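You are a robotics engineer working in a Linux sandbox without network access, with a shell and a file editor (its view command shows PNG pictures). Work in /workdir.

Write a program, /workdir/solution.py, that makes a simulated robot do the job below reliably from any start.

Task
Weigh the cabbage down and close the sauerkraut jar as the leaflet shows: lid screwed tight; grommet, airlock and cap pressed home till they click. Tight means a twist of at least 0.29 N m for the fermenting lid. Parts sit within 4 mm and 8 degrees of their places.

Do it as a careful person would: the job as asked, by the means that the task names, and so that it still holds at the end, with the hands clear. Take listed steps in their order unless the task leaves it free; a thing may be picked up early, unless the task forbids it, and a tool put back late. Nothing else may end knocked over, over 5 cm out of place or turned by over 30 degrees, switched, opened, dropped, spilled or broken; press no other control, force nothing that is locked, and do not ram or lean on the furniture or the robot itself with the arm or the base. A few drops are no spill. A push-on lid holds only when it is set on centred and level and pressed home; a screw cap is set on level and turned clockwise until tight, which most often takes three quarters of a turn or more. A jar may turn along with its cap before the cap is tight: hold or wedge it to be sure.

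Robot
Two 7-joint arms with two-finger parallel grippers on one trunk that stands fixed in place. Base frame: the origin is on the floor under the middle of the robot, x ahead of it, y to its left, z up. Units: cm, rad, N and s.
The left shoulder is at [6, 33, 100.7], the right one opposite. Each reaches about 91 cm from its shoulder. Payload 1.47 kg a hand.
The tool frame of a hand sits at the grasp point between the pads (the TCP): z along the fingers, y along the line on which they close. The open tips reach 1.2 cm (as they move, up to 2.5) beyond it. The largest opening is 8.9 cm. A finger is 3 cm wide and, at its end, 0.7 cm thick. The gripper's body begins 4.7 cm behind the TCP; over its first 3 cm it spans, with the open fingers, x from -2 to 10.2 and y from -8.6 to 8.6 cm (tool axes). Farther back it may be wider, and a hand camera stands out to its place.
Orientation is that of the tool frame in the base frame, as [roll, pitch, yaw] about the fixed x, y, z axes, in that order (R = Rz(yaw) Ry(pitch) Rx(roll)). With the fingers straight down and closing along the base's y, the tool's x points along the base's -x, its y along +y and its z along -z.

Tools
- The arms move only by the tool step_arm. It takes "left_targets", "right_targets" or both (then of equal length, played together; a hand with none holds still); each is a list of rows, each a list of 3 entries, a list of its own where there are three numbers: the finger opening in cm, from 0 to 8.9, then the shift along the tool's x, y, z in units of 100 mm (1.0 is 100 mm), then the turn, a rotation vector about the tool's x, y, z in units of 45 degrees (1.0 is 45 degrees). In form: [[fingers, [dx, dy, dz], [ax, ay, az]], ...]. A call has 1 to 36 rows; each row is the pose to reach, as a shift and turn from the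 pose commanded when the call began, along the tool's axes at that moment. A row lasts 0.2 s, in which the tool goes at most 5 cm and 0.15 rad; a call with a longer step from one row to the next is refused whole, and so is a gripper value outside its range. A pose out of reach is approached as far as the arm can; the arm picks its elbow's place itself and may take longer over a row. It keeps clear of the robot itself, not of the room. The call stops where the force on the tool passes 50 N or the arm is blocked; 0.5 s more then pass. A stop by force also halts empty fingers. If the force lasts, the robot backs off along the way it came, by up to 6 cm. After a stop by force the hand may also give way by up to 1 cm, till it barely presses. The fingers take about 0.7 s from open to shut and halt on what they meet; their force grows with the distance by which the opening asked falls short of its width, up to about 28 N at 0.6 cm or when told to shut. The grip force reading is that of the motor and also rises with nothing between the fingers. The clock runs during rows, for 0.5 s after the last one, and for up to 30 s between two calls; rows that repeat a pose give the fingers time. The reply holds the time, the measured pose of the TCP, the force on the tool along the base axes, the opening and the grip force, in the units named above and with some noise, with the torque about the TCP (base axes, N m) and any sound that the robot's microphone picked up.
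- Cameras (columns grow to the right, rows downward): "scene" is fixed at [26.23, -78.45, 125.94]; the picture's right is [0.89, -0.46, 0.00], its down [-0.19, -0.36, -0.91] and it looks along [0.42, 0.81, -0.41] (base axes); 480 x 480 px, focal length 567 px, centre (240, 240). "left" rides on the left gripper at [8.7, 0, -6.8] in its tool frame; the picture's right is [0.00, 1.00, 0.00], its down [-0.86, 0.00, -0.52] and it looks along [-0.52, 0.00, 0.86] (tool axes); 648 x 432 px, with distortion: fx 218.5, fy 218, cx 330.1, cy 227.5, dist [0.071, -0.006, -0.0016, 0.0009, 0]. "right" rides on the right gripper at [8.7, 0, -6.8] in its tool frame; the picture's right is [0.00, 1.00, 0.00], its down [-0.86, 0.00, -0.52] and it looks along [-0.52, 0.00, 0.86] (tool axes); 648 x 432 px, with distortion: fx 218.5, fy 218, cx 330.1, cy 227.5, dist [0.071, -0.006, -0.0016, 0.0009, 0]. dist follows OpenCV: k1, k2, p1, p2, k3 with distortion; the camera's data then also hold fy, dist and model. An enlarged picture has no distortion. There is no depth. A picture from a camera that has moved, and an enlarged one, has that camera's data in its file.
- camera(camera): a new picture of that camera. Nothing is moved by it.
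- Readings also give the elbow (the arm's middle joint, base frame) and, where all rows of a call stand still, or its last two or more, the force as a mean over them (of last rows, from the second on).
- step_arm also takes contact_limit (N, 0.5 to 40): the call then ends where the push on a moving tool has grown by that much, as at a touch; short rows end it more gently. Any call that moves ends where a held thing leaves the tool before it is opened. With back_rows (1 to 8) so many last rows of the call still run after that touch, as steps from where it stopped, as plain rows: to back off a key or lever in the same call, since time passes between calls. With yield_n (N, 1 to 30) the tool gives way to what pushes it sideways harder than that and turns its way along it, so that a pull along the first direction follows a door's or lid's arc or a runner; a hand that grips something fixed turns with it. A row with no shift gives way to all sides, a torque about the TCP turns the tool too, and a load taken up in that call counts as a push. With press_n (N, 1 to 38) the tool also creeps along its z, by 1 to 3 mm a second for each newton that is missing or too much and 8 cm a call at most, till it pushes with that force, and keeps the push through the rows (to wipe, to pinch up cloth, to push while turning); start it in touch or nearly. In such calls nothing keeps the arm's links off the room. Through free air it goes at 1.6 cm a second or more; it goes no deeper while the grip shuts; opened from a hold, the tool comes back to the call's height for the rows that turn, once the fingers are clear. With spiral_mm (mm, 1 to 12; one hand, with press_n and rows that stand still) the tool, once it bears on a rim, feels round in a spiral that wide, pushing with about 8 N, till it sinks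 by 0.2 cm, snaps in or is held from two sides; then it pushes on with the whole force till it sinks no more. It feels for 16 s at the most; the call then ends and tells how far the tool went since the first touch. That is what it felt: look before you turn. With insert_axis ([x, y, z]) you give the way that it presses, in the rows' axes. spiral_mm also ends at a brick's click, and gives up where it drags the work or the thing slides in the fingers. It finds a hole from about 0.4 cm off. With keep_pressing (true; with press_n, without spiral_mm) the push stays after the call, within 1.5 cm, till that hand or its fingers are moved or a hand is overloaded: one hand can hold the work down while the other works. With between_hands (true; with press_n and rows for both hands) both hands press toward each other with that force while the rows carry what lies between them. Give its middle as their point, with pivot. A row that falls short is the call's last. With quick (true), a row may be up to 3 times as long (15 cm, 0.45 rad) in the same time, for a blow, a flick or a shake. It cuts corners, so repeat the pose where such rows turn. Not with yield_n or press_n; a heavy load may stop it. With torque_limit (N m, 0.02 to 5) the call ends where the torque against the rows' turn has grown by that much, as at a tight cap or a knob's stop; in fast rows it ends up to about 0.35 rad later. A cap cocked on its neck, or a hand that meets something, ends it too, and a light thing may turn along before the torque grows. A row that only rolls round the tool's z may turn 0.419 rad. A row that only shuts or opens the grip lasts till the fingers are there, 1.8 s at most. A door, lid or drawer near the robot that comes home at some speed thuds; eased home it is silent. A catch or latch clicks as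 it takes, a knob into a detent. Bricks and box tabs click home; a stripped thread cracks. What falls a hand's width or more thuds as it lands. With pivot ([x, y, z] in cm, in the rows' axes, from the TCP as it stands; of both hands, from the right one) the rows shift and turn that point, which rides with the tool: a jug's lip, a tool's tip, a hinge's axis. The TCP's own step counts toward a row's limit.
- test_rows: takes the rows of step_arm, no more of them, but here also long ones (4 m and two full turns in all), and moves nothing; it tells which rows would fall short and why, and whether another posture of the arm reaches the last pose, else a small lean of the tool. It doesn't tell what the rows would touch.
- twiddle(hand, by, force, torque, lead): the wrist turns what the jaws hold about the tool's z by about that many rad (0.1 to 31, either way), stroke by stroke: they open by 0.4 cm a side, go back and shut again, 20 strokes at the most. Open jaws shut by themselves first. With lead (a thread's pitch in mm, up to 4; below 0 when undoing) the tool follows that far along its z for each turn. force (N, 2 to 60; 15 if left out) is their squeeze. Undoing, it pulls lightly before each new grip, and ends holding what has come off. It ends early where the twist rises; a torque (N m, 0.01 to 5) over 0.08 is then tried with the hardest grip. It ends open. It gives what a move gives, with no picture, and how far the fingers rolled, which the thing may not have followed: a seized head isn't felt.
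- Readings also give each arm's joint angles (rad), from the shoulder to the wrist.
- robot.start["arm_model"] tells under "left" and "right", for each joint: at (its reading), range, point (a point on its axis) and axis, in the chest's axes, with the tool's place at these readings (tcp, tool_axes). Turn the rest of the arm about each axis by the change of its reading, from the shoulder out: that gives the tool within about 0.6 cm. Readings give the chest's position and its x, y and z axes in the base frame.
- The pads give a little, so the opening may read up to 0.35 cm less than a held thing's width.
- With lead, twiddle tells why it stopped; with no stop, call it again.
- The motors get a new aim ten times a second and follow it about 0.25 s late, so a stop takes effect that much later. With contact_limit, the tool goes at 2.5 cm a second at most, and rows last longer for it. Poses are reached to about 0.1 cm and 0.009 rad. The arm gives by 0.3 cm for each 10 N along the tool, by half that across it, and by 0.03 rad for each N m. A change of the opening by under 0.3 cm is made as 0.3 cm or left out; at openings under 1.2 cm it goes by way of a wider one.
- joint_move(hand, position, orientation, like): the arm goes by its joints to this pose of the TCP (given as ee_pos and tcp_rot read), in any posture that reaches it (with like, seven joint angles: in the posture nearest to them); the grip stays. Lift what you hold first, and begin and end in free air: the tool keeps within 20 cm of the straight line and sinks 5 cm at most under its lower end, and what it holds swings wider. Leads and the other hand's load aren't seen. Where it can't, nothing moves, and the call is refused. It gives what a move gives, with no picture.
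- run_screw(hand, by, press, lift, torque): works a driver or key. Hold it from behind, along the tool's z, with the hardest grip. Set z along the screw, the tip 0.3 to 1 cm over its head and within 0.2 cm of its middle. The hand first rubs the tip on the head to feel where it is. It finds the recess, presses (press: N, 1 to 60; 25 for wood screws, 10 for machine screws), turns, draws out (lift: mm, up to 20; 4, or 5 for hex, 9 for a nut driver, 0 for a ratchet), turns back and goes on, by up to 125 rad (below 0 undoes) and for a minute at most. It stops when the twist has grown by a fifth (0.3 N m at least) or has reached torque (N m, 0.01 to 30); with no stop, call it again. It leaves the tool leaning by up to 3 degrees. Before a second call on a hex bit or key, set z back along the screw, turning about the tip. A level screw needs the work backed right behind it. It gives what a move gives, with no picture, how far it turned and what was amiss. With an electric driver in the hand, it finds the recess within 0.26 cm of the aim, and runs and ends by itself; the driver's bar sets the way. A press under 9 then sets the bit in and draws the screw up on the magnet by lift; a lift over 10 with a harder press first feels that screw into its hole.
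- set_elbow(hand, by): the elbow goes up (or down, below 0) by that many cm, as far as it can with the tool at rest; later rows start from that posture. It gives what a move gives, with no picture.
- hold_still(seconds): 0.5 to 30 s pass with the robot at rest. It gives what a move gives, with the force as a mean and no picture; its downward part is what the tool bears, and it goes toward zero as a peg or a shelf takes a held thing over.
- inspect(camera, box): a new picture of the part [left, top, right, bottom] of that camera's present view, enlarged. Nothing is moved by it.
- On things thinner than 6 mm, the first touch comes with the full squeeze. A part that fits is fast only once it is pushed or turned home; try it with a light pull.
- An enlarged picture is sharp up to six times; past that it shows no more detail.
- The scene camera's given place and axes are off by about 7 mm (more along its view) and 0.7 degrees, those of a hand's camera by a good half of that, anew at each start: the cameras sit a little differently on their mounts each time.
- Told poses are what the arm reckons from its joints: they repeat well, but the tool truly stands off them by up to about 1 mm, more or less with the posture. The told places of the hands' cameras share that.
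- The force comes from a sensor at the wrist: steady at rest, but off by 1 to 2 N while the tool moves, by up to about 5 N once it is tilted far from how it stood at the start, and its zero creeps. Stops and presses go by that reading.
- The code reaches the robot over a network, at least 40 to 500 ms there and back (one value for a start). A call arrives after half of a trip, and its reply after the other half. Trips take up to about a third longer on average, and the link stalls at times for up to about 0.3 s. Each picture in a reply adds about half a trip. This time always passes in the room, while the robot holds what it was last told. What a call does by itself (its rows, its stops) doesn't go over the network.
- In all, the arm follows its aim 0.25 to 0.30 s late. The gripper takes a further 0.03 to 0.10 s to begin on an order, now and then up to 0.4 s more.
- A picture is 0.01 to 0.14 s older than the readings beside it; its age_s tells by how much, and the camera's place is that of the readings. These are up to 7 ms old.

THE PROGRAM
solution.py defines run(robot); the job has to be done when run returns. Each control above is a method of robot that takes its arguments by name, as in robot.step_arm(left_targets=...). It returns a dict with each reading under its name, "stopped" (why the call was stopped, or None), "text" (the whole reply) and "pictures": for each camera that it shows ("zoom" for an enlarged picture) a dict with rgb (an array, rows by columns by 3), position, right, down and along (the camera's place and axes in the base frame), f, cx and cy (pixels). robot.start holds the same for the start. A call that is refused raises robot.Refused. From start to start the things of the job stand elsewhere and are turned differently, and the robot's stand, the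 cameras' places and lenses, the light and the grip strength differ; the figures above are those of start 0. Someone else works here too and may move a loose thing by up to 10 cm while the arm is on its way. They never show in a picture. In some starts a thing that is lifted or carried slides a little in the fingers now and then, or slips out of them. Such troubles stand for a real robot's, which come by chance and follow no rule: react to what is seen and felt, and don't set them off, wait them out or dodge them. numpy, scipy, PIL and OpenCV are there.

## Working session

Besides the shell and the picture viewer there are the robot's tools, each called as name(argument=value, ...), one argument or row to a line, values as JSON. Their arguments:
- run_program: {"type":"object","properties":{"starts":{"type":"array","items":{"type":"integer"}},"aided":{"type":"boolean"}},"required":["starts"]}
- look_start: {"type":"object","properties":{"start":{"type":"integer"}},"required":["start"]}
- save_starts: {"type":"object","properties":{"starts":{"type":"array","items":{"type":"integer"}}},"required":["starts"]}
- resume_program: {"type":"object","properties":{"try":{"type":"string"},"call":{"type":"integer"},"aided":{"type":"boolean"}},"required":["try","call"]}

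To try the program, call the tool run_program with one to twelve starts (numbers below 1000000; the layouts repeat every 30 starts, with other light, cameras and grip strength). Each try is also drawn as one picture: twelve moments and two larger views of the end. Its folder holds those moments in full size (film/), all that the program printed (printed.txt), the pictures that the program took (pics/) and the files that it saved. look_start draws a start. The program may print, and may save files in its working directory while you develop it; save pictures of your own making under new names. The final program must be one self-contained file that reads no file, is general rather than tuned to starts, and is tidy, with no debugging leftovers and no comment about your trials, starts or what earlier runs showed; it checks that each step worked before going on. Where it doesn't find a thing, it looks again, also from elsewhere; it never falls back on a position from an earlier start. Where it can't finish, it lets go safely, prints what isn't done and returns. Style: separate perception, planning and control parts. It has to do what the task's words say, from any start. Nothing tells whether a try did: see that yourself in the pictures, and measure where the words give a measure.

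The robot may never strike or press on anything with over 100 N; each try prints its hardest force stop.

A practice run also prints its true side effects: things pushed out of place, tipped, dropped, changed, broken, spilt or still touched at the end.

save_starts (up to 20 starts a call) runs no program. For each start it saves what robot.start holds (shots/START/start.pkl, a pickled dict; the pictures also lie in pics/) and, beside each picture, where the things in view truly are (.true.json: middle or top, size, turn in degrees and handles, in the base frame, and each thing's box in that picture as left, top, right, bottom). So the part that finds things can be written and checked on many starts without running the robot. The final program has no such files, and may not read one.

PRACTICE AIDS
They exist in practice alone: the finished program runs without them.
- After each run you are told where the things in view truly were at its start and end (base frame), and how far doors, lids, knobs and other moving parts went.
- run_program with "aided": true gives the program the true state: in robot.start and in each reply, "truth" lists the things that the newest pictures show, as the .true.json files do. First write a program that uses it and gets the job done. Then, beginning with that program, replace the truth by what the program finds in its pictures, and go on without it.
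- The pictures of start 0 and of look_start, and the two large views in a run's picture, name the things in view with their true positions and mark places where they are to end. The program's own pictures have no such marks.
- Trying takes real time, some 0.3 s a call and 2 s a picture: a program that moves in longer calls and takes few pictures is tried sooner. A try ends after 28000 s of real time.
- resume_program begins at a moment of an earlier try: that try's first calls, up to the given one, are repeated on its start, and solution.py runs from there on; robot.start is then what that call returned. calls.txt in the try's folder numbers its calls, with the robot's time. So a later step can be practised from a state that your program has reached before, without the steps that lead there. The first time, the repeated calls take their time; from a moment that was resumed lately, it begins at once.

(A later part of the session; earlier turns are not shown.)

View /workdir/tmp/o.png

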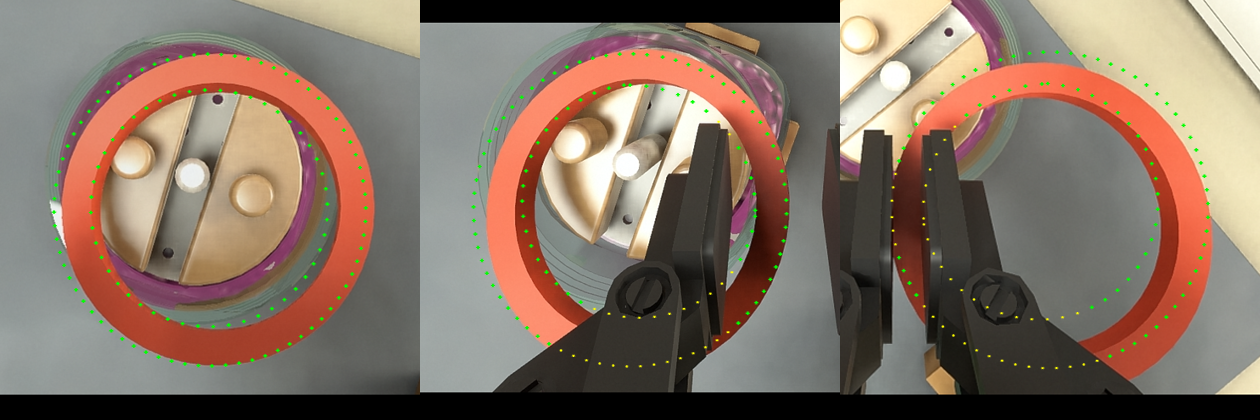

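```bash
cd /workdir; ls; wc -l src/*.py; cat tmp/mk.sh
```

```text
__pycache__
pics
runs
shots
solution.py
src
start0
tmp
   96 src/a_base.py
  300 src/b_parts.py
  370 src/c_percep.py
  283 src/d_plan.py
  225 src/e_control.py
  692 src/f_job.py
 1966 total
#!/bin/bash
cd /workdir; cat src/[a-f]_*.py > solution.py
[ -n "$1" ] && cat tmp/$1.py >> solution.py
python3 -m py_compile solution.py && wc -l solution.py
```

```bash
cd /workdir; cat src/a_base.py src/b_parts.py
```

```text
"""Weigh the cabbage down and close the sauerkraut jar with its fermenting lid and airlock.

The parts go on in the leaflet's order: press disc, two half weights, sealing ring, lid,
grommet, airlock cup, float bell, dust cap. Only their shapes and colours are known beforehand;
all places come from the hand cameras and from touch. Units: cm, rad, N, N m.
"""
from copy import copy
from dataclasses import dataclass, field, replace
from functools import lru_cache
from itertools import product

import cv2
import numpy as np
from scipy.ndimage import gaussian_filter1d
from scipy.optimize import least_squares
from scipy.spatial.transform import Rotation


class Setback(Exception):
    """A step went wrong in a way that a new try may mend."""


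class Stuck(Exception):
    """The job cannot be finished."""


# ======================================================================================
# Geometry
# ======================================================================================

UP = np.array([0.0, 0.0, 1.0])
DEG = np.pi / 180


def turn(vector):
    return Rotation.from_rotvec(vector).as_matrix()


def turn_of(matrix):
    return Rotation.from_matrix(matrix).as_rotvec()


def direction(angle):
    return np.array([np.cos(angle), np.sin(angle), 0.0])


def bearing(vector):
    return np.arctan2(vector[1], vector[0])


def wrap(angle):
    return (angle + np.pi) % (2 * np.pi) - np.pi


def apart(a, b):
    """Level distance between places."""
    return np.linalg.norm((np.asarray(a) - b)[..., :2], axis=-1)


@dataclass
class Pose:
    place: np.ndarray
    axes: np.ndarray = field(default_factory=lambda: np.eye(3))

    def __matmul__(self, other):
        return Pose(self.carry(other.place), self.axes @ other.axes)

    def carry(self, points):
        return np.asarray(points) @ self.axes.T + self.place

    def inverse(self):
        return Pose(-self.place @ self.axes, self.axes.T)

    def shifted(self, step):
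        return Pose(self.place + step, self.axes)

    def turned(self, vector, about):
        matrix = turn(vector)
        return Pose(about + matrix @ (self.place - about), matrix @ self.axes)

    @property
    def yaw(self):
        return bearing(self.axes[:, 0])

    @property
    def up(self):
        return self.axes[:, 2]

    @property
    def tilt(self):
        return np.arccos(np.clip(self.axes[2, 2], -1, 1))


def upright(place, yaw=0.0):
    return Pose(np.array(place, float), turn(UP * yaw))


# ======================================================================================
# The things of the job. A thing's frame has its origin in the middle of its foot.
# ======================================================================================

# A tint weighs the logarithms of red, green and blue; a clear edge is a step of about 1 in it.
RED = np.array([2.0, -2.0, 0.0])
GREEN = np.array([-2.0, 4.0, -2.0])
BLUE = np.array([-2.0, 0.0, 2.0])
ORANGE = np.array([1.2, 0.4, -1.6])
TAN = np.array([4.0, 0.0, -3.0])
PURPLE = np.array([1.2, -2.4, 1.2])
BRIGHT = np.array([0.8, 1.7, 0.0])
DARK = np.array([-1.0, -1.0, 0.0])


@dataclass
class Wall:
    """An upright wall: its ground plan with outward normals, its heights, and the tint behind it."""
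    points: np.ndarray
    normals: np.ndarray
    low: float
    high: float
    tint: np.ndarray

    def outline(self, places, axes, eye, count=None):
        """Where it meets what lies behind it (its foot if facing the eye, else its top): points, normals, tangents."""
        skip = max(1, len(self.points) // count) if count else 1
        normals = self.normals[::skip] @ axes.T
        points = places[:, None] + self.points[::skip] @ axes.T
        facing = np.sum((eye - points) * normals, -1) > 0
        return points + np.where(facing, self.low, self.high)[..., None] * axes[:, 2], normals, np.cross(axes[:, 2], normals)


@dataclass
class Solid:
    """A shape of convex pieces, which has an outline however it lies."""
    pieces: list
    tint: np.ndarray

    @property
    def points(self):
        return np.concatenate(self.pieces)

    def outline(self, places, axes, eye, count=None):
        sight = places.mean(0) - eye
        across = np.linalg.svd(sight[None])[2][1:]

        def flat(points):
            return np.float32((points + sight) @ across.T / ((points + sight) @ sight)[:, None] * (sight @ sight))

        pieces = [piece @ axes.T for piece in self.pieces]
        loops = [piece[cv2.convexHull(flat(piece), returnPoints=False)[:, 0]] for piece in pieces]
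        lengths = [np.cumsum(np.linalg.norm(flat(loop) - np.roll(flat(loop), 1, 0), axis=1)) for loop in loops]
        spacing, parts = max(length[-1] for length in lengths) / (count or 72), []
        for loop, length in zip(loops, lengths):
            before, points, after = (
                np.stack([np.interp(np.arange(0, length[-1], spacing) + step, length, values, period=length[-1])
                          for values in loop.T], 1) for step in (-0.05, 0, 0.05))
            normals = np.cross(after - before, points + sight)
            normals *= (np.sign(np.sum(normals * (points - loop.mean(0)), 1)) / np.linalg.norm(normals, axis=1))[:, None]
            others = [flat(other) for other in loops if other is not loop]
            bare = [all(cv2.pointPolygonTest(other, point, True) < -0.05 for other in others) for point in flat(points).tolist()]
            parts.append(np.stack([points, normals, after - before])[:, bare])
        points, normals, tangents = np.concatenate(parts, 1)
        return places[:, None] + points, normals, tangents


def arc(radius, count, start=0.0, end=2 * np.pi, centre=0.0):
    angles = start + (end - start) * (np.arange(count) + 0.5) / count
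    normals = np.stack([np.cos(angles), np.sin(angles), 0 * angles], 1)
    return radius * normals + [centre, 0.0, 0.0], normals


def round_wall(radius, low, high, tint, count=72):
    return Wall(*arc(radius, count), low, high, tint)


def oval_wall(half_length, half_width, low, high, tint, count=48):
    points, normals = arc(1.0, count)
    normals = normals / [half_length, half_width, 1]
    return Wall(points * [half_length, half_width, 0], normals / np.linalg.norm(normals, axis=1)[:, None], low, high, tint)


def bore_wall(radius, low, high, tint, count=32):
    points, normals = arc(radius, count)
    return Wall(points, -normals, low, high, tint)


def flat_wall(half_length, distance, angle, low, high, tint, count=24):
    along = np.linspace(-half_length, half_length, count)[:, None] * direction(angle + np.pi / 2)
    return Wall(along + distance * direction(angle), np.tile(direction(angle), (count, 1)), low, high, tint)


LEAN = 31 * DEG       # at this lean of the fingers the hand camera looks straight down


@dataclass
class Grip:
    width: float          # between the fingers once they hold
    opening: float        # on the way there
    order: float          # the opening to ask for
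    height: float         # of the fingers' lowest corner over the foot
    aside: float = 0.0    # of the grip from the axis
    leans: tuple = (LEAN, 42 * DEG)


@dataclass(eq=False)
class Thing:
    name: str
    radius: float
    height: float
    walls: list           # the outline that is looked for
    colour: tuple         # against the board's, as logarithms: green, red over green, blue over green
    spots: np.ndarray     # points that show this colour
    lumps: list           # the room it takes, as tubes: x, y, inner radius, outer radius, top
    grip: Grip = None
    round: bool = True

    @property
    def extent(self):
        """How far it reaches from its middle."""
        return np.hypot(self.radius, self.height / 2)

    def middle(self, pose):
        return pose.carry(UP * self.height / 2)


def spots_round(radius, height):
    return arc(radius, 6)[0] + UP * height


JAR_LUMPS = [(0, 0, 3.83, 4.6, 12.6), (0, 0, 4.6, 5.7, 11.0), (0, 0, 4.6, 6.5, 2.6)]
CABBAGE = Thing(
    "cabbage", 6.0, 8.6, [round_wall(4.4, 1.5, 8.6, PURPLE)],
    (-0.4, 0.45, 0.3), spots_round(2.5, 7.5), JAR_LUMPS)
JAR = Thing(
    "jar", 3.9, 12.6, [round_wall(3.83, 12.6, 12.6, PURPLE, 96)],
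    CABBAGE.colour, CABBAGE.spots, JAR_LUMPS)
DISC = Thing(
    "press disc", 3.7, 3.5, [round_wall(3.7, 0.0, 0.25, BRIGHT, 96)],
    (0.55, 0.03, -0.03), spots_round(2.2, 0.25), [(0, 0, 0, 3.7, 0.25), (0, 0, 0, 0.53, 3.5)],
    Grip(1.05, 3.5, 0.3, 2.2))
WEIGHT = Thing(
    "half weight", 3.7, 3.0,
    [Wall(*arc(3.5, 48, -1.33, 1.33, -1.8), 0.0, 1.4, TAN), flat_wall(3.2, 1.2, np.pi, 0.0, 1.4, TAN, 36)],
    (0.35, 0.19, -0.26), np.array([(x, y * side, 1.5) for x, y in ((-0.7, 2.7), (-0.6, 1.6), (0.7, 1.4)) for side in (1, -1)]),
    [(0.2, 0, 0, 1.6, 1.5), (-0.2, 2.1, 0, 1.5, 1.5), (-0.2, -2.1, 0, 1.5, 1.5), (0, 0, 0, 0.68, 3.0)],
    Grip(1.35, 3.5, 0.6, 2.2, leans=(38 * DEG, 45 * DEG)), round=False)
RING = Thing(
    "sealing ring", 4.25, 0.9, [round_wall(4.25, 0.65, 0.9, RED), bore_wall(3.4, 0.0, 0.9, RED, 48)],
    (-0.05, 0.65, -0.2), spots_round(3.85, 0.9), [(0, 0, 3.4, 4.25, 0.9)],
    Grip(0.85, 2.5, 0.2, 0.22, 3.8))
LID = Thing(
    "lid", 4.7, 3.2, [round_wall(4.7, 0.0, 1.7, GREEN), bore_wall(0.75, 3.2, 3.2, BRIGHT)],
    (0.1, -0.4, -0.31), spots_round(3.3, 1.7), [(0, 0, 0, 4.7, 1.7), (0, 0, 0, 2.1, 3.2)],
    Grip(4.05, 5.6, 3.3, 1.95))
GROMMET = Thing(
    "grommet", 1.15, 1.9, [round_wall(1.15, 0.8, 1.9, DARK, 48)],
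    (-0.6, 0.05, -0.04), spots_round(0.75, 1.9), [(0, 0, 0, 1.15, 1.9)],
    Grip(1.9, 3.4, 1.4, 1.05))
CUP = Thing(
    "airlock cup", 1.7, 7.3, [round_wall(1.72, 2.0, 7.3, ORANGE)],
    (-0.15, 0.47, -0.8), spots_round(0.8, 4.5), [(0, 0, 0, 1.72, 7.3)],
    Grip(3.4, 5.2, 2.7, 5.0))
BELL = Thing(
    "float bell", 1.2, 3.0, [round_wall(1.18, 2.95, 2.95, BRIGHT, 48)],
    (0.55, 0.03, -0.03), spots_round(0.6, 3.0), [(0, 0, 0, 1.2, 3.0)],
    Grip(2.4, 4.2, 1.7, 2.1))
CAP = Thing(
    "dust cap", 2.05, 1.2, [round_wall(2.05, 0.0, 1.1, BLUE)],
    (-0.03, -0.42, 0.47), spots_round(1.2, 1.2), [(0, 0, 0, 2.05, 1.2)],
    Grip(4.1, 5.8, 3.4, 0.25))

# In the fingers the grommet is squashed, and the bell's top lies in the hand's shadow.
IN_HAND = {GROMMET: replace(GROMMET, walls=[oval_wall(1.12, 0.88, 0.8, 1.9, DARK)]),
           BELL: replace(BELL, walls=[Wall(*arc(1.2, 24, -1.0, 1.0), 0.0, 3.0, BRIGHT)])}
CLICKING = (GROMMET, CUP, CAP)
# Shells that are open below but have the same outline either way up: their height, and radii on the plain closed face.
SHELLS = {BELL: (3.0, (0.4, 0.6, 0.8, 0.95)), CAP: (1.2, (0.6, 1.2, 1.5, 1.75))}


def prism(plan, low, high):
    return np.concatenate([plan + UP * low, plan + UP * high])


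def drum(radius, low, high):
    return prism(arc(radius, 36)[0], low, high)


@dataclass
class Tumbled:
    """What is needed to stand a thing up again after a fall."""
    shape: Thing          # the thing with an outline for any attitude
    rests: tuple          # the tilts about its y axis at which it stays lying
    steady: float         # from this tilt it still drops back on its foot
    handles: list         # where the fingers can take it: the middle of the grip, and its width
    surface: np.ndarray   # points on its walls and upper faces

    def lying(self, tilt, yaw):
        """Its pose with the middle over the origin and the lowest point at height 0."""
        axes = turn(UP * yaw) @ turn([0, tilt, 0])
        return Pose(-axes[:, 2] * [1, 1, 0] * self.shape.height / 2 - UP * (self.surface @ axes[2]).min(), axes)


def tumbled(thing, pieces, rests, steady, *handles):
    spots = thing.spots + 0.5 * UP * (pieces[0][:, 2].mean() - thing.spots[0, 2])
    shape = replace(thing, walls=[Solid(pieces, thing.walls[0].tint)], spots=spots, round=False)
    surface = []
    for low, high in (np.split(piece, 2) for piece in pieces):
        surface += [np.linspace(low, high, 5)] + ([] if thing is RING else [np.linspace(high, high[::-1], 9)])
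    return thing, Tumbled(shape, tuple(np.array(rests) * DEG), steady * DEG, [(np.array(h[:3]), h[3]) for h in handles],
                          np.concatenate(surface).reshape(-1, 3))


TUMBLED = dict([
    tumbled(DISC, [drum(3.7, 0, 0.25), drum(0.53, 0.25, 3.5)], [0, 136], 45, (0, 0, 2.3, 1.05), (0, 0, 0.12, 7.4)),
    tumbled(WEIGHT, [prism(arc(3.5, 36, -1.42, 1.42, -1.8)[0], 0, 1.42), drum(0.6, 1.42, 3.0)], [0, 90, 126, -90], 30,
            (0, 0, 2.3, 1.35), (-1.1, 0, 0.75, 6.9)),
    tumbled(RING, [drum(4.25, 0.65, 0.9), drum(3.8, 0, 0.65)], [0, 180], 55, (0, 3.6, 0.35, 0.55)),
    tumbled(LID, [drum(4.7, 0, 1.7), drum(2.1, 1.7, 3.2)], [0, 180], 50, (0, 4.5, 0.4, 0.5)),
    tumbled(GROMMET, [drum(1.15, 0.88, 1.9), drum(0.62, 0, 0.88)], [0, 90, 180], 0, (0, 0, 1.4, 1.9)),
    tumbled(CUP, [drum(1.68, 2.05, 7.3), drum(0.38, 0, 2.05)], [0, 90, 180], 0, (0, 0, 5.0, 3.4), (0, 0, 6.3, 3.4)),
    tumbled(BELL, [drum(1.2, 0, 3.0)], [0, 90, 180], 0, (0, 0, 1.5, 2.4)),
    tumbled(CAP, [drum(2.05, 0, 1.2)], [0, 90, 180], 35, (0, 0, 0.6, 4.1))])

LABEL_DISTANCE, LABEL_HALF_WIDTH, LABEL_HEIGHTS = 4.6, 2.2, (3.3, 4.3, 5.3)
IN_RACK = {GROMMET: 1.5, CUP: 0.3}    # height of the foot over the board while it stands in the rack
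RACK_RADIUS, RACK_HEIGHT = 3.0, 2.3
RACK_HOLE = Thing("rack", 0.5, 0.0, [bore_wall(0.48, 0.0, 0.0, BRIGHT)], WEIGHT.colour, spots_round(1.0, 0.0), [])

# What each part is lined up with, and the height of its foot over the jar's once it is set on.
SEATS = {DISC: (JAR, 8.6), WEIGHT: (JAR, 8.85), RING: (JAR, 11.9), LID: (RING, 11.9), GROMMET: (LID, 13.75),
         CUP: (GROMMET, 13.55), BELL: (CUP, 16.65), CAP: (CUP, 19.95)}
LID_TRAVEL = 0.5      # from set on to tight
PEG_FROM_AXIS = 1.8
STEM_CLEARANCE = 0.07  # a weight goes down this much farther out, to pass the disc's stem
THREAD_PITCH = 0.37


@dataclass(eq=False)
class Item:
    """One part of the job and where it was last seen."""
    thing: Thing
    pose: Pose = None
    fallen: bool = False  # it may lie in any way
    fitted: bool = False


# ======================================================================================
# The hand's shape, in the tool frame
# ======================================================================================

WIDE_OPEN = 8.9


def tool_axes(heading, lean=LEAN):
    """Fingers down and leaning out along the heading, the camera on the outer side."""
    return turn(UP * heading) @ turn([0, -lean, 0]) @ np.diag([1.0, -1.0, -1.0])


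def heading_of(pose):
    return bearing(np.cross(UP, pose.axes[:, 1]))


def tip_length(opening):
    return np.sqrt(4.95 ** 2 - (opening / 2 - 1) ** 2) - 2.35


def finger_boxes(opening):
    """Pad, backing bar, joint and link of both fingers, as two opposite corners each."""
    one = np.array([[(-1.5, 0.0, -4.2), (1.5, 0.68, 0.0)], [(-0.75, 0.68, -4.5), (0.75, 1.3, -0.8)],
                    [(-1.4, 0.55, -5.1), (1.4, 1.7, -3.9)], [(-0.7, 1.5, -7.5), (0.7, 2.5, -4.5)],
                    [(-0.7, 2.5, -7.5), (0.7, 3.5, -5.4)], [(-0.7, 3.5, -7.5), (0.7, 5.0, -6.2)]])
    one += [0, opening / 2, tip_length(opening)]
    return np.concatenate([one, one * [1, -1, 1]])


BODY_BOXES = np.array([[(-2.3, -5.2, -10), (2.3, 5.2, -4.7)], [(-3.8, -5.2, -24), (3.8, 5.2, -10)],
                       [(-5.8, -1.7, -12.4), (-3.3, 1.7, -8.4)], [(2, -2, -9.7), (11.1, 2, -6.5)],
                       [(-11, -7, -29), (5, 7, -21)]])


def box_edges(boxes, spacing):
    points = []
    for corners in boxes:
        for axis in range(3):
            spans = [corners[:, k] for k in range(3)]
            spans[axis] = np.linspace(*spans[axis], int(np.ptp(spans[axis]) / spacing) + 2)
            points.append(np.stack(np.meshgrid(*spans), -1).reshape(-1, 3))
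    return np.unique(np.concatenate(points), axis=0)


@lru_cache(maxsize=None)
def hand_points(opening):
    fingers = finger_boxes(opening)
    tips = [0, 1, 6, 7]
    return np.concatenate([box_edges(fingers[tips], 0.5), box_edges(np.delete(fingers, tips, 0), 1.5),
                           box_edges(BODY_BOXES, 2.5)])
```

```bash
cd /workdir; cat src/c_percep.py
```

```text
# ======================================================================================
# Perception
# ======================================================================================

def ball_round(thing, pose):
    """Middle and radius of a ball that holds the thing with room to spare."""
    return thing.middle(pose), thing.extent + 0.9


def camera_pose(picture):
    return Pose(np.array(picture["position"], float),
                np.array([picture["right"], picture["down"], picture["along"]], float).T)


class View:
    """A picture with its camera's pose and lens."""

    def __init__(self, picture, camera, hides=None):
        self.camera = camera
        self.hides = hides or (lambda points: np.zeros(points.shape[:-1], bool))
        self.focal = np.array([picture["f"], picture.get("fy", picture["f"])])
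        self.centre = np.array([picture["cx"], picture["cy"]])
        self.distortion = picture.get("dist")
        self.rgb = np.asarray(picture["rgb"], np.float32) + 12
        self.logs = np.log(cv2.GaussianBlur(self.rgb, (0, 0), 0.8))
        self.neutral = None
        self.tint_maps = {}

    def project(self, points):
        local = (np.asarray(points) - self.camera.place) @ self.camera.axes
        flat = np.clip(local[..., :2] / np.maximum(local[..., 2:], 0.1), -2, 2)
        if self.distortion is not None:
            k1, k2, p1, p2, k3 = self.distortion
            x, y = flat[..., 0], flat[..., 1]
            r2 = x * x + y * y
            gain = 1 + r2 * (k1 + r2 * (k2 + r2 * k3))
            flat = np.stack([x * gain + 2 * p1 * x * y + p2 * (r2 + 2 * x * x),
                             y * gain + p1 * (r2 + 2 * y * y) + 2 * p2 * x * y], -1)
        return flat * self.focal + self.centre

    def shows(self, pixels):
        return np.all((pixels > 2) & (pixels < np.array(self.rgb.shape[1::-1]) - 3), axis=-1)

    @staticmethod
    def sample(image, pixels):
        """The image at pixels of shape (rows, columns, 2)."""
        maps = np.asarray(pixels - 0.5, np.float32)
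        return np.concatenate([cv2.remap(image, maps[k:k + 30000], None, cv2.INTER_LINEAR,
                                         borderMode=cv2.BORDER_REPLICATE) for k in range(0, len(maps), 30000)])

    def tint_map(self, tint):
        if tuple(tint) not in self.tint_maps:
            self.tint_maps[tuple(tint)] = self.logs @ tint.astype(np.float32)
        return self.tint_maps[tuple(tint)]

    def sees(self, points):
        return self.shows(self.project(points)) & ~self.hides(points)

    def behind(self, cover):
        """This view, but with all that lies behind the outline round these points taken as hidden."""
        outline, view = cv2.convexHull(np.float32(self.project(cover))), copy(self)
        view.hides = lambda points: self.hides(points) | np.array(
            [cv2.pointPolygonTest(outline, pixel, True) > -4 for pixel in self.project(points).tolist()])
        return view

    def balance(self, points):
        """Take the commonest colour at these points as the board's."""
        points = points[self.sees(points)]
        if len(points) > 20:
            logs = self.sample(self.logs, self.project(points[::len(points) // 400 + 1])[:, None])[:, 0]
            colours = np.hstack([0.25 * logs[:, 1:2], logs[:, ::2] - logs[:, 1:2]])
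            alike = np.linalg.norm(colours - colours[:, None], axis=-1) < 0.06
            self.neutral = np.median(logs[alike[np.argmax(alike.sum(1))]], axis=0)

    def likeness(self, colour, points):
        """How well the picture has that colour (up to 1) at points of shape (rows, columns, 3)."""
        if self.neutral is None:
            return np.ones(points.shape[:-1])
        red, green, blue = np.moveaxis(self.sample(self.logs, self.project(points)) - self.neutral, -1, 0)
        spread = 0.11 + 0.35 * np.hypot(*colour[1:])
        hue = (red - green - colour[1]) ** 2 + (blue - green - colour[2]) ** 2
        return np.exp(-0.5 * (hue / spread ** 2 + ((green - colour[0]) / 0.45) ** 2))


def outline_scores(view, thing, places, axes, gap):
    """For each place, how much of the thing's outline shows the right step in tint (up to 1)."""
    total, count = 0.0, 0
    for wall in thing.walls:
        points, normals, _ = wall.outline(places, axes, view.camera.place, 24)
        tints = view.tint_map(wall.tint)
        inner, outer = view.project(points - gap * normals), view.project(points + gap * normals)
        steps = np.clip(view.sample(tints, inner) - view.sample(tints, outer), -0.5, 1) * view.shows(outer)
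        total = total + steps.mean(1) * len(wall.points)
        count += len(wall.points)
    return total / count


def grid(centre, half_sizes, steps):
    spans = [c + np.arange(-int(h / s), int(h / s) + 1) * s
             for c, h, s in zip(centre, half_sizes, np.broadcast_to(steps, 3))]
    return np.stack(np.meshgrid(*spans, indexing="ij"), -1).reshape(-1, 3)


def search(view, thing, places, attitudes, gap, keep=1, spacing=None):
    """The best matches among the places and attitudes, well apart, as (score, pose)."""
    found = []
    for axes in attitudes:
        alike = view.likeness(thing.colour, places[:, None] + thing.spots @ axes.T).mean(1)
        likely = places[alike > 0.45]
        if len(likely):
            scores = outline_scores(view, thing, likely, axes, gap) * np.minimum(1, alike[alike > 0.45] / 0.8)
            found += [(scores[k], Pose(likely[k], axes)) for k in np.argsort(-scores)[:40 * keep]]
    best = []
    for score, pose in sorted(found, key=lambda match: -match[0]):
        if len(best) < keep and all(apart(pose.place, other.place) > (spacing or thing.radius) for _, other in best):
            best.append((score, pose))
    return best


def find_edges(view, wall, pose, reach):
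    """Edges near a wall's outline: (outline points, their pull per cm moved, offsets in cm, found)."""
    (points,), normals, tangents = wall.outline(pose.place[None], pose.axes, view.camera.place)
    pixels = view.project(points)
    slopes = np.stack([view.project(points + 0.01 * axis) - pixels for axis in np.eye(3)], -1) / 0.01
    tangents = np.einsum("nij,nj->ni", slopes, tangents)
    across = np.stack([tangents[:, 1], -tangents[:, 0]], 1) / np.linalg.norm(tangents, axis=1, keepdims=True)
    across *= np.sign(np.einsum("ni,nij,nj->n", across, slopes, normals))[:, None]
    pulls = np.einsum("ni,nij->nj", across, slopes)
    scale = np.linalg.norm(pulls, axis=1)
    usable = view.shows(pixels) & ~view.hides(points)

    span = max(2.0, reach * np.median(scale))
    offsets = np.arange(-int(span) - 6, int(span) + 7.0)
    profiles = view.sample(view.rgb, pixels[:, None] + offsets[:, None] * across[:, None])
    steps = -4 * gaussian_filter1d(profiles, 1.3, axis=1, order=1) / gaussian_filter1d(profiles, 5, axis=1)
    steps = steps @ wall.tint
    peaks = (steps >= np.roll(steps, 1, 1)) & (steps > np.roll(steps, -1, 1)) & (np.abs(offsets) <= span)
    at = np.argmax(np.where(peaks, steps, 0) * np.exp(-0.5 * (offsets / span) ** 2), 1).clip(1, len(offsets) - 2)
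    before, peak, after = (steps[np.arange(len(at)), at + k] for k in (-1, 0, 1))
    fine = offsets[at] + 0.5 * (before - after) / np.minimum(before - 2 * peak + after, -1e-6)
    found = (peak > 0.2) & (np.abs(fine) <= span + 1)
    return points[usable], (pulls / scale[:, None])[usable], (fine / scale)[usable], found[usable]


def slack(z, tilt=0.0, spin=0.5, side=2.0, heading=0.0):
    """How far a fit may move from its guess: in height, tilting along the heading, in yaw, across the heading."""
    frame = np.kron(np.eye(2), turn(UP * heading))
    return frame @ np.diag((np.array([2.0, side, z, 0.0, tilt, spin]) + 1e-5) ** -2.0) @ frame.T


def refine(view, thing, guess, prior, reach=0.4, others=()):
    """Fit the thing's outline to the edges in one view or more. Gives the pose and the share of outline seen."""
    pixel = np.linalg.norm(guess.place - view.camera.place) / view.focal[0]
    noise = max(0.015, 0.7 * pixel)
    prior = prior + np.diag([0, 0, 0, 0, 0, 1e10 * thing.round])
    middle = np.array([0, 0, thing.height / 2])
    change, pose, support = np.zeros(6), guess, 0.0
    for window in np.maximum(reach * np.array([1, 1, 0.5, 0.5, 0.25, 0.25]), 4 * noise):
        points, pulls, offsets, found = (np.concatenate(column) for column in zip(
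            *(find_edges(each, wall, pose, window) for each in (view, *others) for wall in thing.walls)))
        if found.sum() < 10:
            return guess, 0.0
        jacobian = np.hstack([pulls, np.cross(points - pose.carry(middle), pulls)])[found]
        step = np.zeros(6)
        for tolerance in np.geomspace(window, max(2 * noise, window / 5), 6):
            weights = 1 / (1 + ((offsets[found] - jacobian @ step) / tolerance) ** 2) ** 2 / (4 * noise) ** 2
            step = np.linalg.solve(jacobian.T * weights @ jacobian + prior,
                                   jacobian.T @ (weights * offsets[found]) - prior @ change)
        change += step
        pose = guess.turned(change[3:], guess.carry(middle)).shifted(change[:3])
        support = np.sum(np.abs(offsets[found] - jacobian @ step) < 2.5 * noise) / len(found)
    return pose, support


def locate(view, thing, guess, doubt, loose_z=0.15, spin=0.5):
    """The thing's pose within `doubt` cm of the guess, and the share of its outline seen."""
    step = max(0.1, doubt / 10)
    yaws = [0.0] if thing.round or not spin else np.arange(-20, 21, 4) * DEG
    matches = search(view, thing, grid(guess.place, (doubt, doubt, 0), step),
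                     [turn(UP * yaw) @ guess.axes for yaw in yaws], 1.5 * step, keep=3, spacing=2.2 * step)
    fits = [refine(view, thing, start, slack(loose_z, spin=spin), 2.5 * step) for _, start in matches]
    return max(fits + [(guess, 0.0)], key=lambda fit: fit[1])


def locate_held(view, thing, guess, heading):
    """The same for a thing between the fingers, which can slide along their faces but not across."""
    shape = IN_HAND.get(thing, thing)
    kept = refine(view, shape, guess, slack(0.05, 0.0, 0.0, 0.05, heading), 0.2)
    slid = [refine(view, shape, guess.shifted(-UP * drop), slack(0.2, 0.03, 0.1, 0.05, heading), 0.5) for drop in (0, 0.4)]
    return max([kept] + slid, key=lambda fit: fit[1] + 0.15 * (fit is kept))


def locate_again(view, thing, known):
    """The pose of a thing that has hardly moved, unless it shows far better a little way off."""
    near, off = refine(view, thing, known, slack(0.05), 0.25), locate(view, thing, known, 0.8, loose_z=0.05)
    pose, support = off if off[1] > max(0.85, near[1] + 0.2) else near
    return Pose(np.array([*pose.place[:2], known.place[2]]), known.axes) if support > 0.45 else known


def discover(view, thing, places, taken=()):
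    """The thing's pose if it stands upright at one of the places and not on a taken one."""
    yaws = [0.0] if thing.round else np.arange(0, 360, 15) * DEG
    places = places[view.shows(view.project(places))]
    if not len(places):
        return None
    best, best_score = None, 0.5
    for score, guess in search(view, thing, places, [turn(UP * yaw) for yaw in yaws], 0.45, keep=4):
        pose, support = refine(view, thing, guess, slack(0.3), reach=0.6)
        if score * support > best_score and all(apart(pose.place, other) > 1.5 for other in taken):
            best, best_score = pose, score * support
    return best


def lying_matches(view, thing, places, gap):
    """For each way that the thing can lie, its best match over the places, as (score, pose)."""
    tumble, best = TUMBLED[thing], []
    for tilt in tumble.rests:
        yaws = [0.0] if thing.round and abs(np.sin(tilt)) < 0.1 else np.arange(0, 360, 15) * DEG
        lies = [tumble.lying(tilt, yaw) for yaw in yaws]
        matches = [match for lie in lies for match in search(view, tumble.shape, places + lie.place, [lie.axes], gap)]
        best += sorted(matches, key=lambda match: -match[0])[:1]
    return best


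def discover_lying(view, thing, places, taken):
    """Roughly the thing's pose if it lies, in whatever way, at one of the places and not on a taken one."""
    core, surround = (view.likeness(thing.colour, places[:, None] + arc(radius, 12)[0] + UP * 0.8).mean(1)
                      for radius in (3.8 if thing is RING else 0.4, thing.extent + 0.9))
    contrast, best, best_score = (core - surround) * view.sees(places), None, 0.4
    for _ in range(6):
        if contrast.max() < 0.3:
            break
        peak = places[np.argmax(contrast)]
        contrast[np.linalg.norm(places - peak, axis=1) < 4] = 0
        for score, pose in lying_matches(view, thing, grid(peak, (2.5, 2.5, 0), 0.35), 0.35):
            if score > best_score and all(apart(thing.middle(pose), other) > 2.0 for other in taken):
                best, best_score = pose, score
    return best


def openness(views, thing, pose):
    """Over 0 if the shading in the ends shows the thing's top to be open and its foot to be closed."""
    evidence, (top, radii) = 0.0, SHELLS[thing]
    for view, (height, side) in product(views, ((0.0, -1), (top, 1))):
        end = pose.carry(np.concatenate([arc(radius, 24)[0] for radius in radii]) + UP * height)
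        sight = view.camera.place - end.mean(0)
        facing = side * sight @ pose.up / np.linalg.norm(sight)
        if 0.3 < facing < 0.95 and view.sees(end).mean() > 0.8:
            shades = view.sample(view.logs, view.project(end[view.sees(end)][None]))[0].mean(1)
            evidence += side * np.clip(np.ptp(np.quantile(shades, [0.08, 0.92])) - 0.25, -0.25, 0.25)
    return evidence


def lowest_point(thing, pose):
    return pose.carry(TUMBLED[thing].surface)[:, 2].min()


def study(views, thing, near):
    """The pose of a thing that lies in any way near a place, and its score, from one view from above and others."""
    shape, fits = TUMBLED[thing].shape, []
    loose = np.diag(np.array([2.0, 2.0, 1.0, 0.3, 0.3, 0.5]) ** -2.0)
    for _, guess in lying_matches(views[0], thing, grid(near, (2.5, 2.5, 0), 0.25), 0.3):
        sight = views[0].camera.place - guess.place
        places = guess.place + np.arange(-1.2, 2.5, 0.3)[:, None] * sight / sight[2]
        scores = sum(outline_scores(view, shape, places, guess.axes, 0.3) for view in views)
        pose, support = refine(views[0], shape, Pose(places[np.argmax(scores)], guess.axes), loose, 0.6, views[1:])
        pose, support = refine(views[0], shape, pose, loose, 0.3, views[1:])
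        fits.append((support - 0.15 * min(abs(lowest_point(thing, pose) - near[2]), 1.2), pose))
    score, pose = max(fits, key=lambda fit: fit[0])
    if thing in SHELLS and openness(views, thing, pose) > 0:
        pose = pose @ Pose(UP * SHELLS[thing][0], turn([0, np.pi, 0]))
    return pose, score


def label_bearing(view, jar):
    """The way that the jar's label faces, if the view shows it."""
    angles = np.arange(0, 360) * DEG
    across = LABEL_HALF_WIDTH + np.array([-1.6, -0.6, -0.2, 0.2, 0.6])
    local = np.array([(LABEL_DISTANCE, side * y, z) for y in across for side in (1, -1) for z in LABEL_HEIGHTS])
    points = np.stack([upright(jar, angle).carry(local) for angle in angles])
    pale = -view.sample(view.tint_map(PURPLE - BRIGHT / 2), view.project(points)).reshape(len(angles), len(across), -1)
    scores = np.clip(pale[:, :3].mean(1) - pale[:, 3:].mean(1), -1, 2).mean(1)
    sight = view.camera.place - points.mean(1)
    normals = np.stack([direction(angle) for angle in angles])
    facing = np.einsum("ni,ni->n", normals, sight) > 0.25 * np.linalg.norm(sight, axis=1)
    scores *= facing & view.sees(points).all(1)
    if scores.max() < 0.45:
        return None
    return bearing(np.maximum(0, scores - 0.8 * scores.max()) @ normals)


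def area_within(points):
    """Points, 1 cm apart, that fill the level outline round the given ones."""
    outline = cv2.convexHull(points[:, :2].astype(np.float32))
    filling = grid((points.min(0) + points.max(0)) / 2, np.ptp(points, axis=0) * [0.5, 0.5, 0], 1.0)
    return filling[[cv2.pointPolygonTest(outline, (float(x), float(y)), False) >= 0 for x, y, _ in filling]]


def board_area(view, near):
    """Points, 1 cm apart, of the board on which the thing at `near` stands."""
    view.balance(np.concatenate([arc(radius, 60)[0] + near for radius in (5.2, 5.8, 6.5)]))
    points = grid(near, (60, 60, 0), 0.5).reshape(241, 241, 3)
    square, distance = np.ones((3, 3)), apart(points, near)
    steps = cv2.morphologyEx(view.sample(view.logs, view.project(points)), cv2.MORPH_GRADIENT, square).max(-1)
    plain = (view.likeness((0, 0, 0), points) > 0.6) & (steps < 0.15) & view.sees(points)
    _, patches = cv2.connectedComponents(cv2.morphologyEx(plain.astype(np.uint8), cv2.MORPH_OPEN, square))
    return area_within(points[(distance < 5) | ((patches > 0) & np.isin(patches, patches[distance < 7]))])


def solve_mount(sightings, height, doubt):
    """The camera's true pose in its told frame, from (told camera pose, seen place) of one fixed point.

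    That point's height is known within `doubt`. Also gives its place and the worst miss."""
    local = [camera.inverse().carry(place) for camera, place in sightings]

    def misses(guess):
        mount = Pose(guess[:3], turn(guess[3:6]))
        places = [(camera @ mount).carry(point) - guess[6:] for (camera, _), point in zip(sightings, local)]
        return np.concatenate([np.ravel(places) / 0.05, guess[:3] / 0.6, guess[3:6] / 0.008,
                               (guess[8:] - height) / doubt])

    best = least_squares(misses, np.concatenate([np.zeros(6), sightings[0][1]])).x
    return Pose(best[:3], turn(best[3:6])), best[6:], 0.05 * np.abs(misses(best)[:-7]).max()


class Eye:
    """The camera on one hand."""

    def __init__(self, link, arm):
        self.link, self.arm = link, arm
        self.lens = link.start["pictures"][arm.side]
        self.told = arm.pose.inverse() @ camera_pose(self.lens)
        self.error = Pose(np.zeros(3))

    def tool_for(self, target, distance, heading, lean=LEAN):
        """The tool's pose that has the camera look straight at the target."""
        axes = tool_axes(heading, lean)
        mount = self.told @ self.error
        return Pose(target - axes @ mount.carry([0, 0, distance]), axes)

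    def wide(self):
        return self._view(self.link.call("camera", camera=self.arm.side)["pictures"][self.arm.side])

    def close_up(self, *balls):
        """An enlarged view that holds the balls, each given as (middle, radius)."""
        whole = View(self.lens, self.arm.pose @ self.told @ self.error)
        corners = np.concatenate([middle + radius * np.concatenate([whole.camera.axes.T[:2], -whole.camera.axes.T[:2]])
                                  for middle, radius in balls])
        pixels = whole.project(corners)
        size = np.array(whole.rgb.shape[1::-1], float)
        half = size / 2 * np.clip(np.max(np.ptp(pixels, axis=0) / size), 1 / 6, 1)
        middle = np.clip((pixels.min(0) + pixels.max(0)) / 2, half, size - half)
        box = [int(round(v)) for v in (*(middle - half), *(middle + half))]
        return self._view(self.link.call("inspect", camera=self.arm.side, box=box)["pictures"]["zoom"])

    def _view(self, picture):
        camera = Pose(self.arm.pose.carry(self.told.place), camera_pose(picture).axes) @ self.error
        to_tool = self.arm.pose.inverse()
        boxes = np.sort(finger_boxes(self.arm.width), axis=1) + [[-0.08], [0.08]]
        origin = to_tool.carry(camera.place)

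        def hides(points):
            rays = (to_tool.carry(points) - origin)[..., None, None, :] + 1e-9
            crossings = np.sort((boxes - origin) / rays, axis=-2)
            enter, leave = crossings[..., 0, :].max(-1), crossings[..., 1, :].min(-1)
            return np.any((enter < leave) & (enter < 1) & (leave > 0), axis=-1)

        return View(picture, camera, hides)
```

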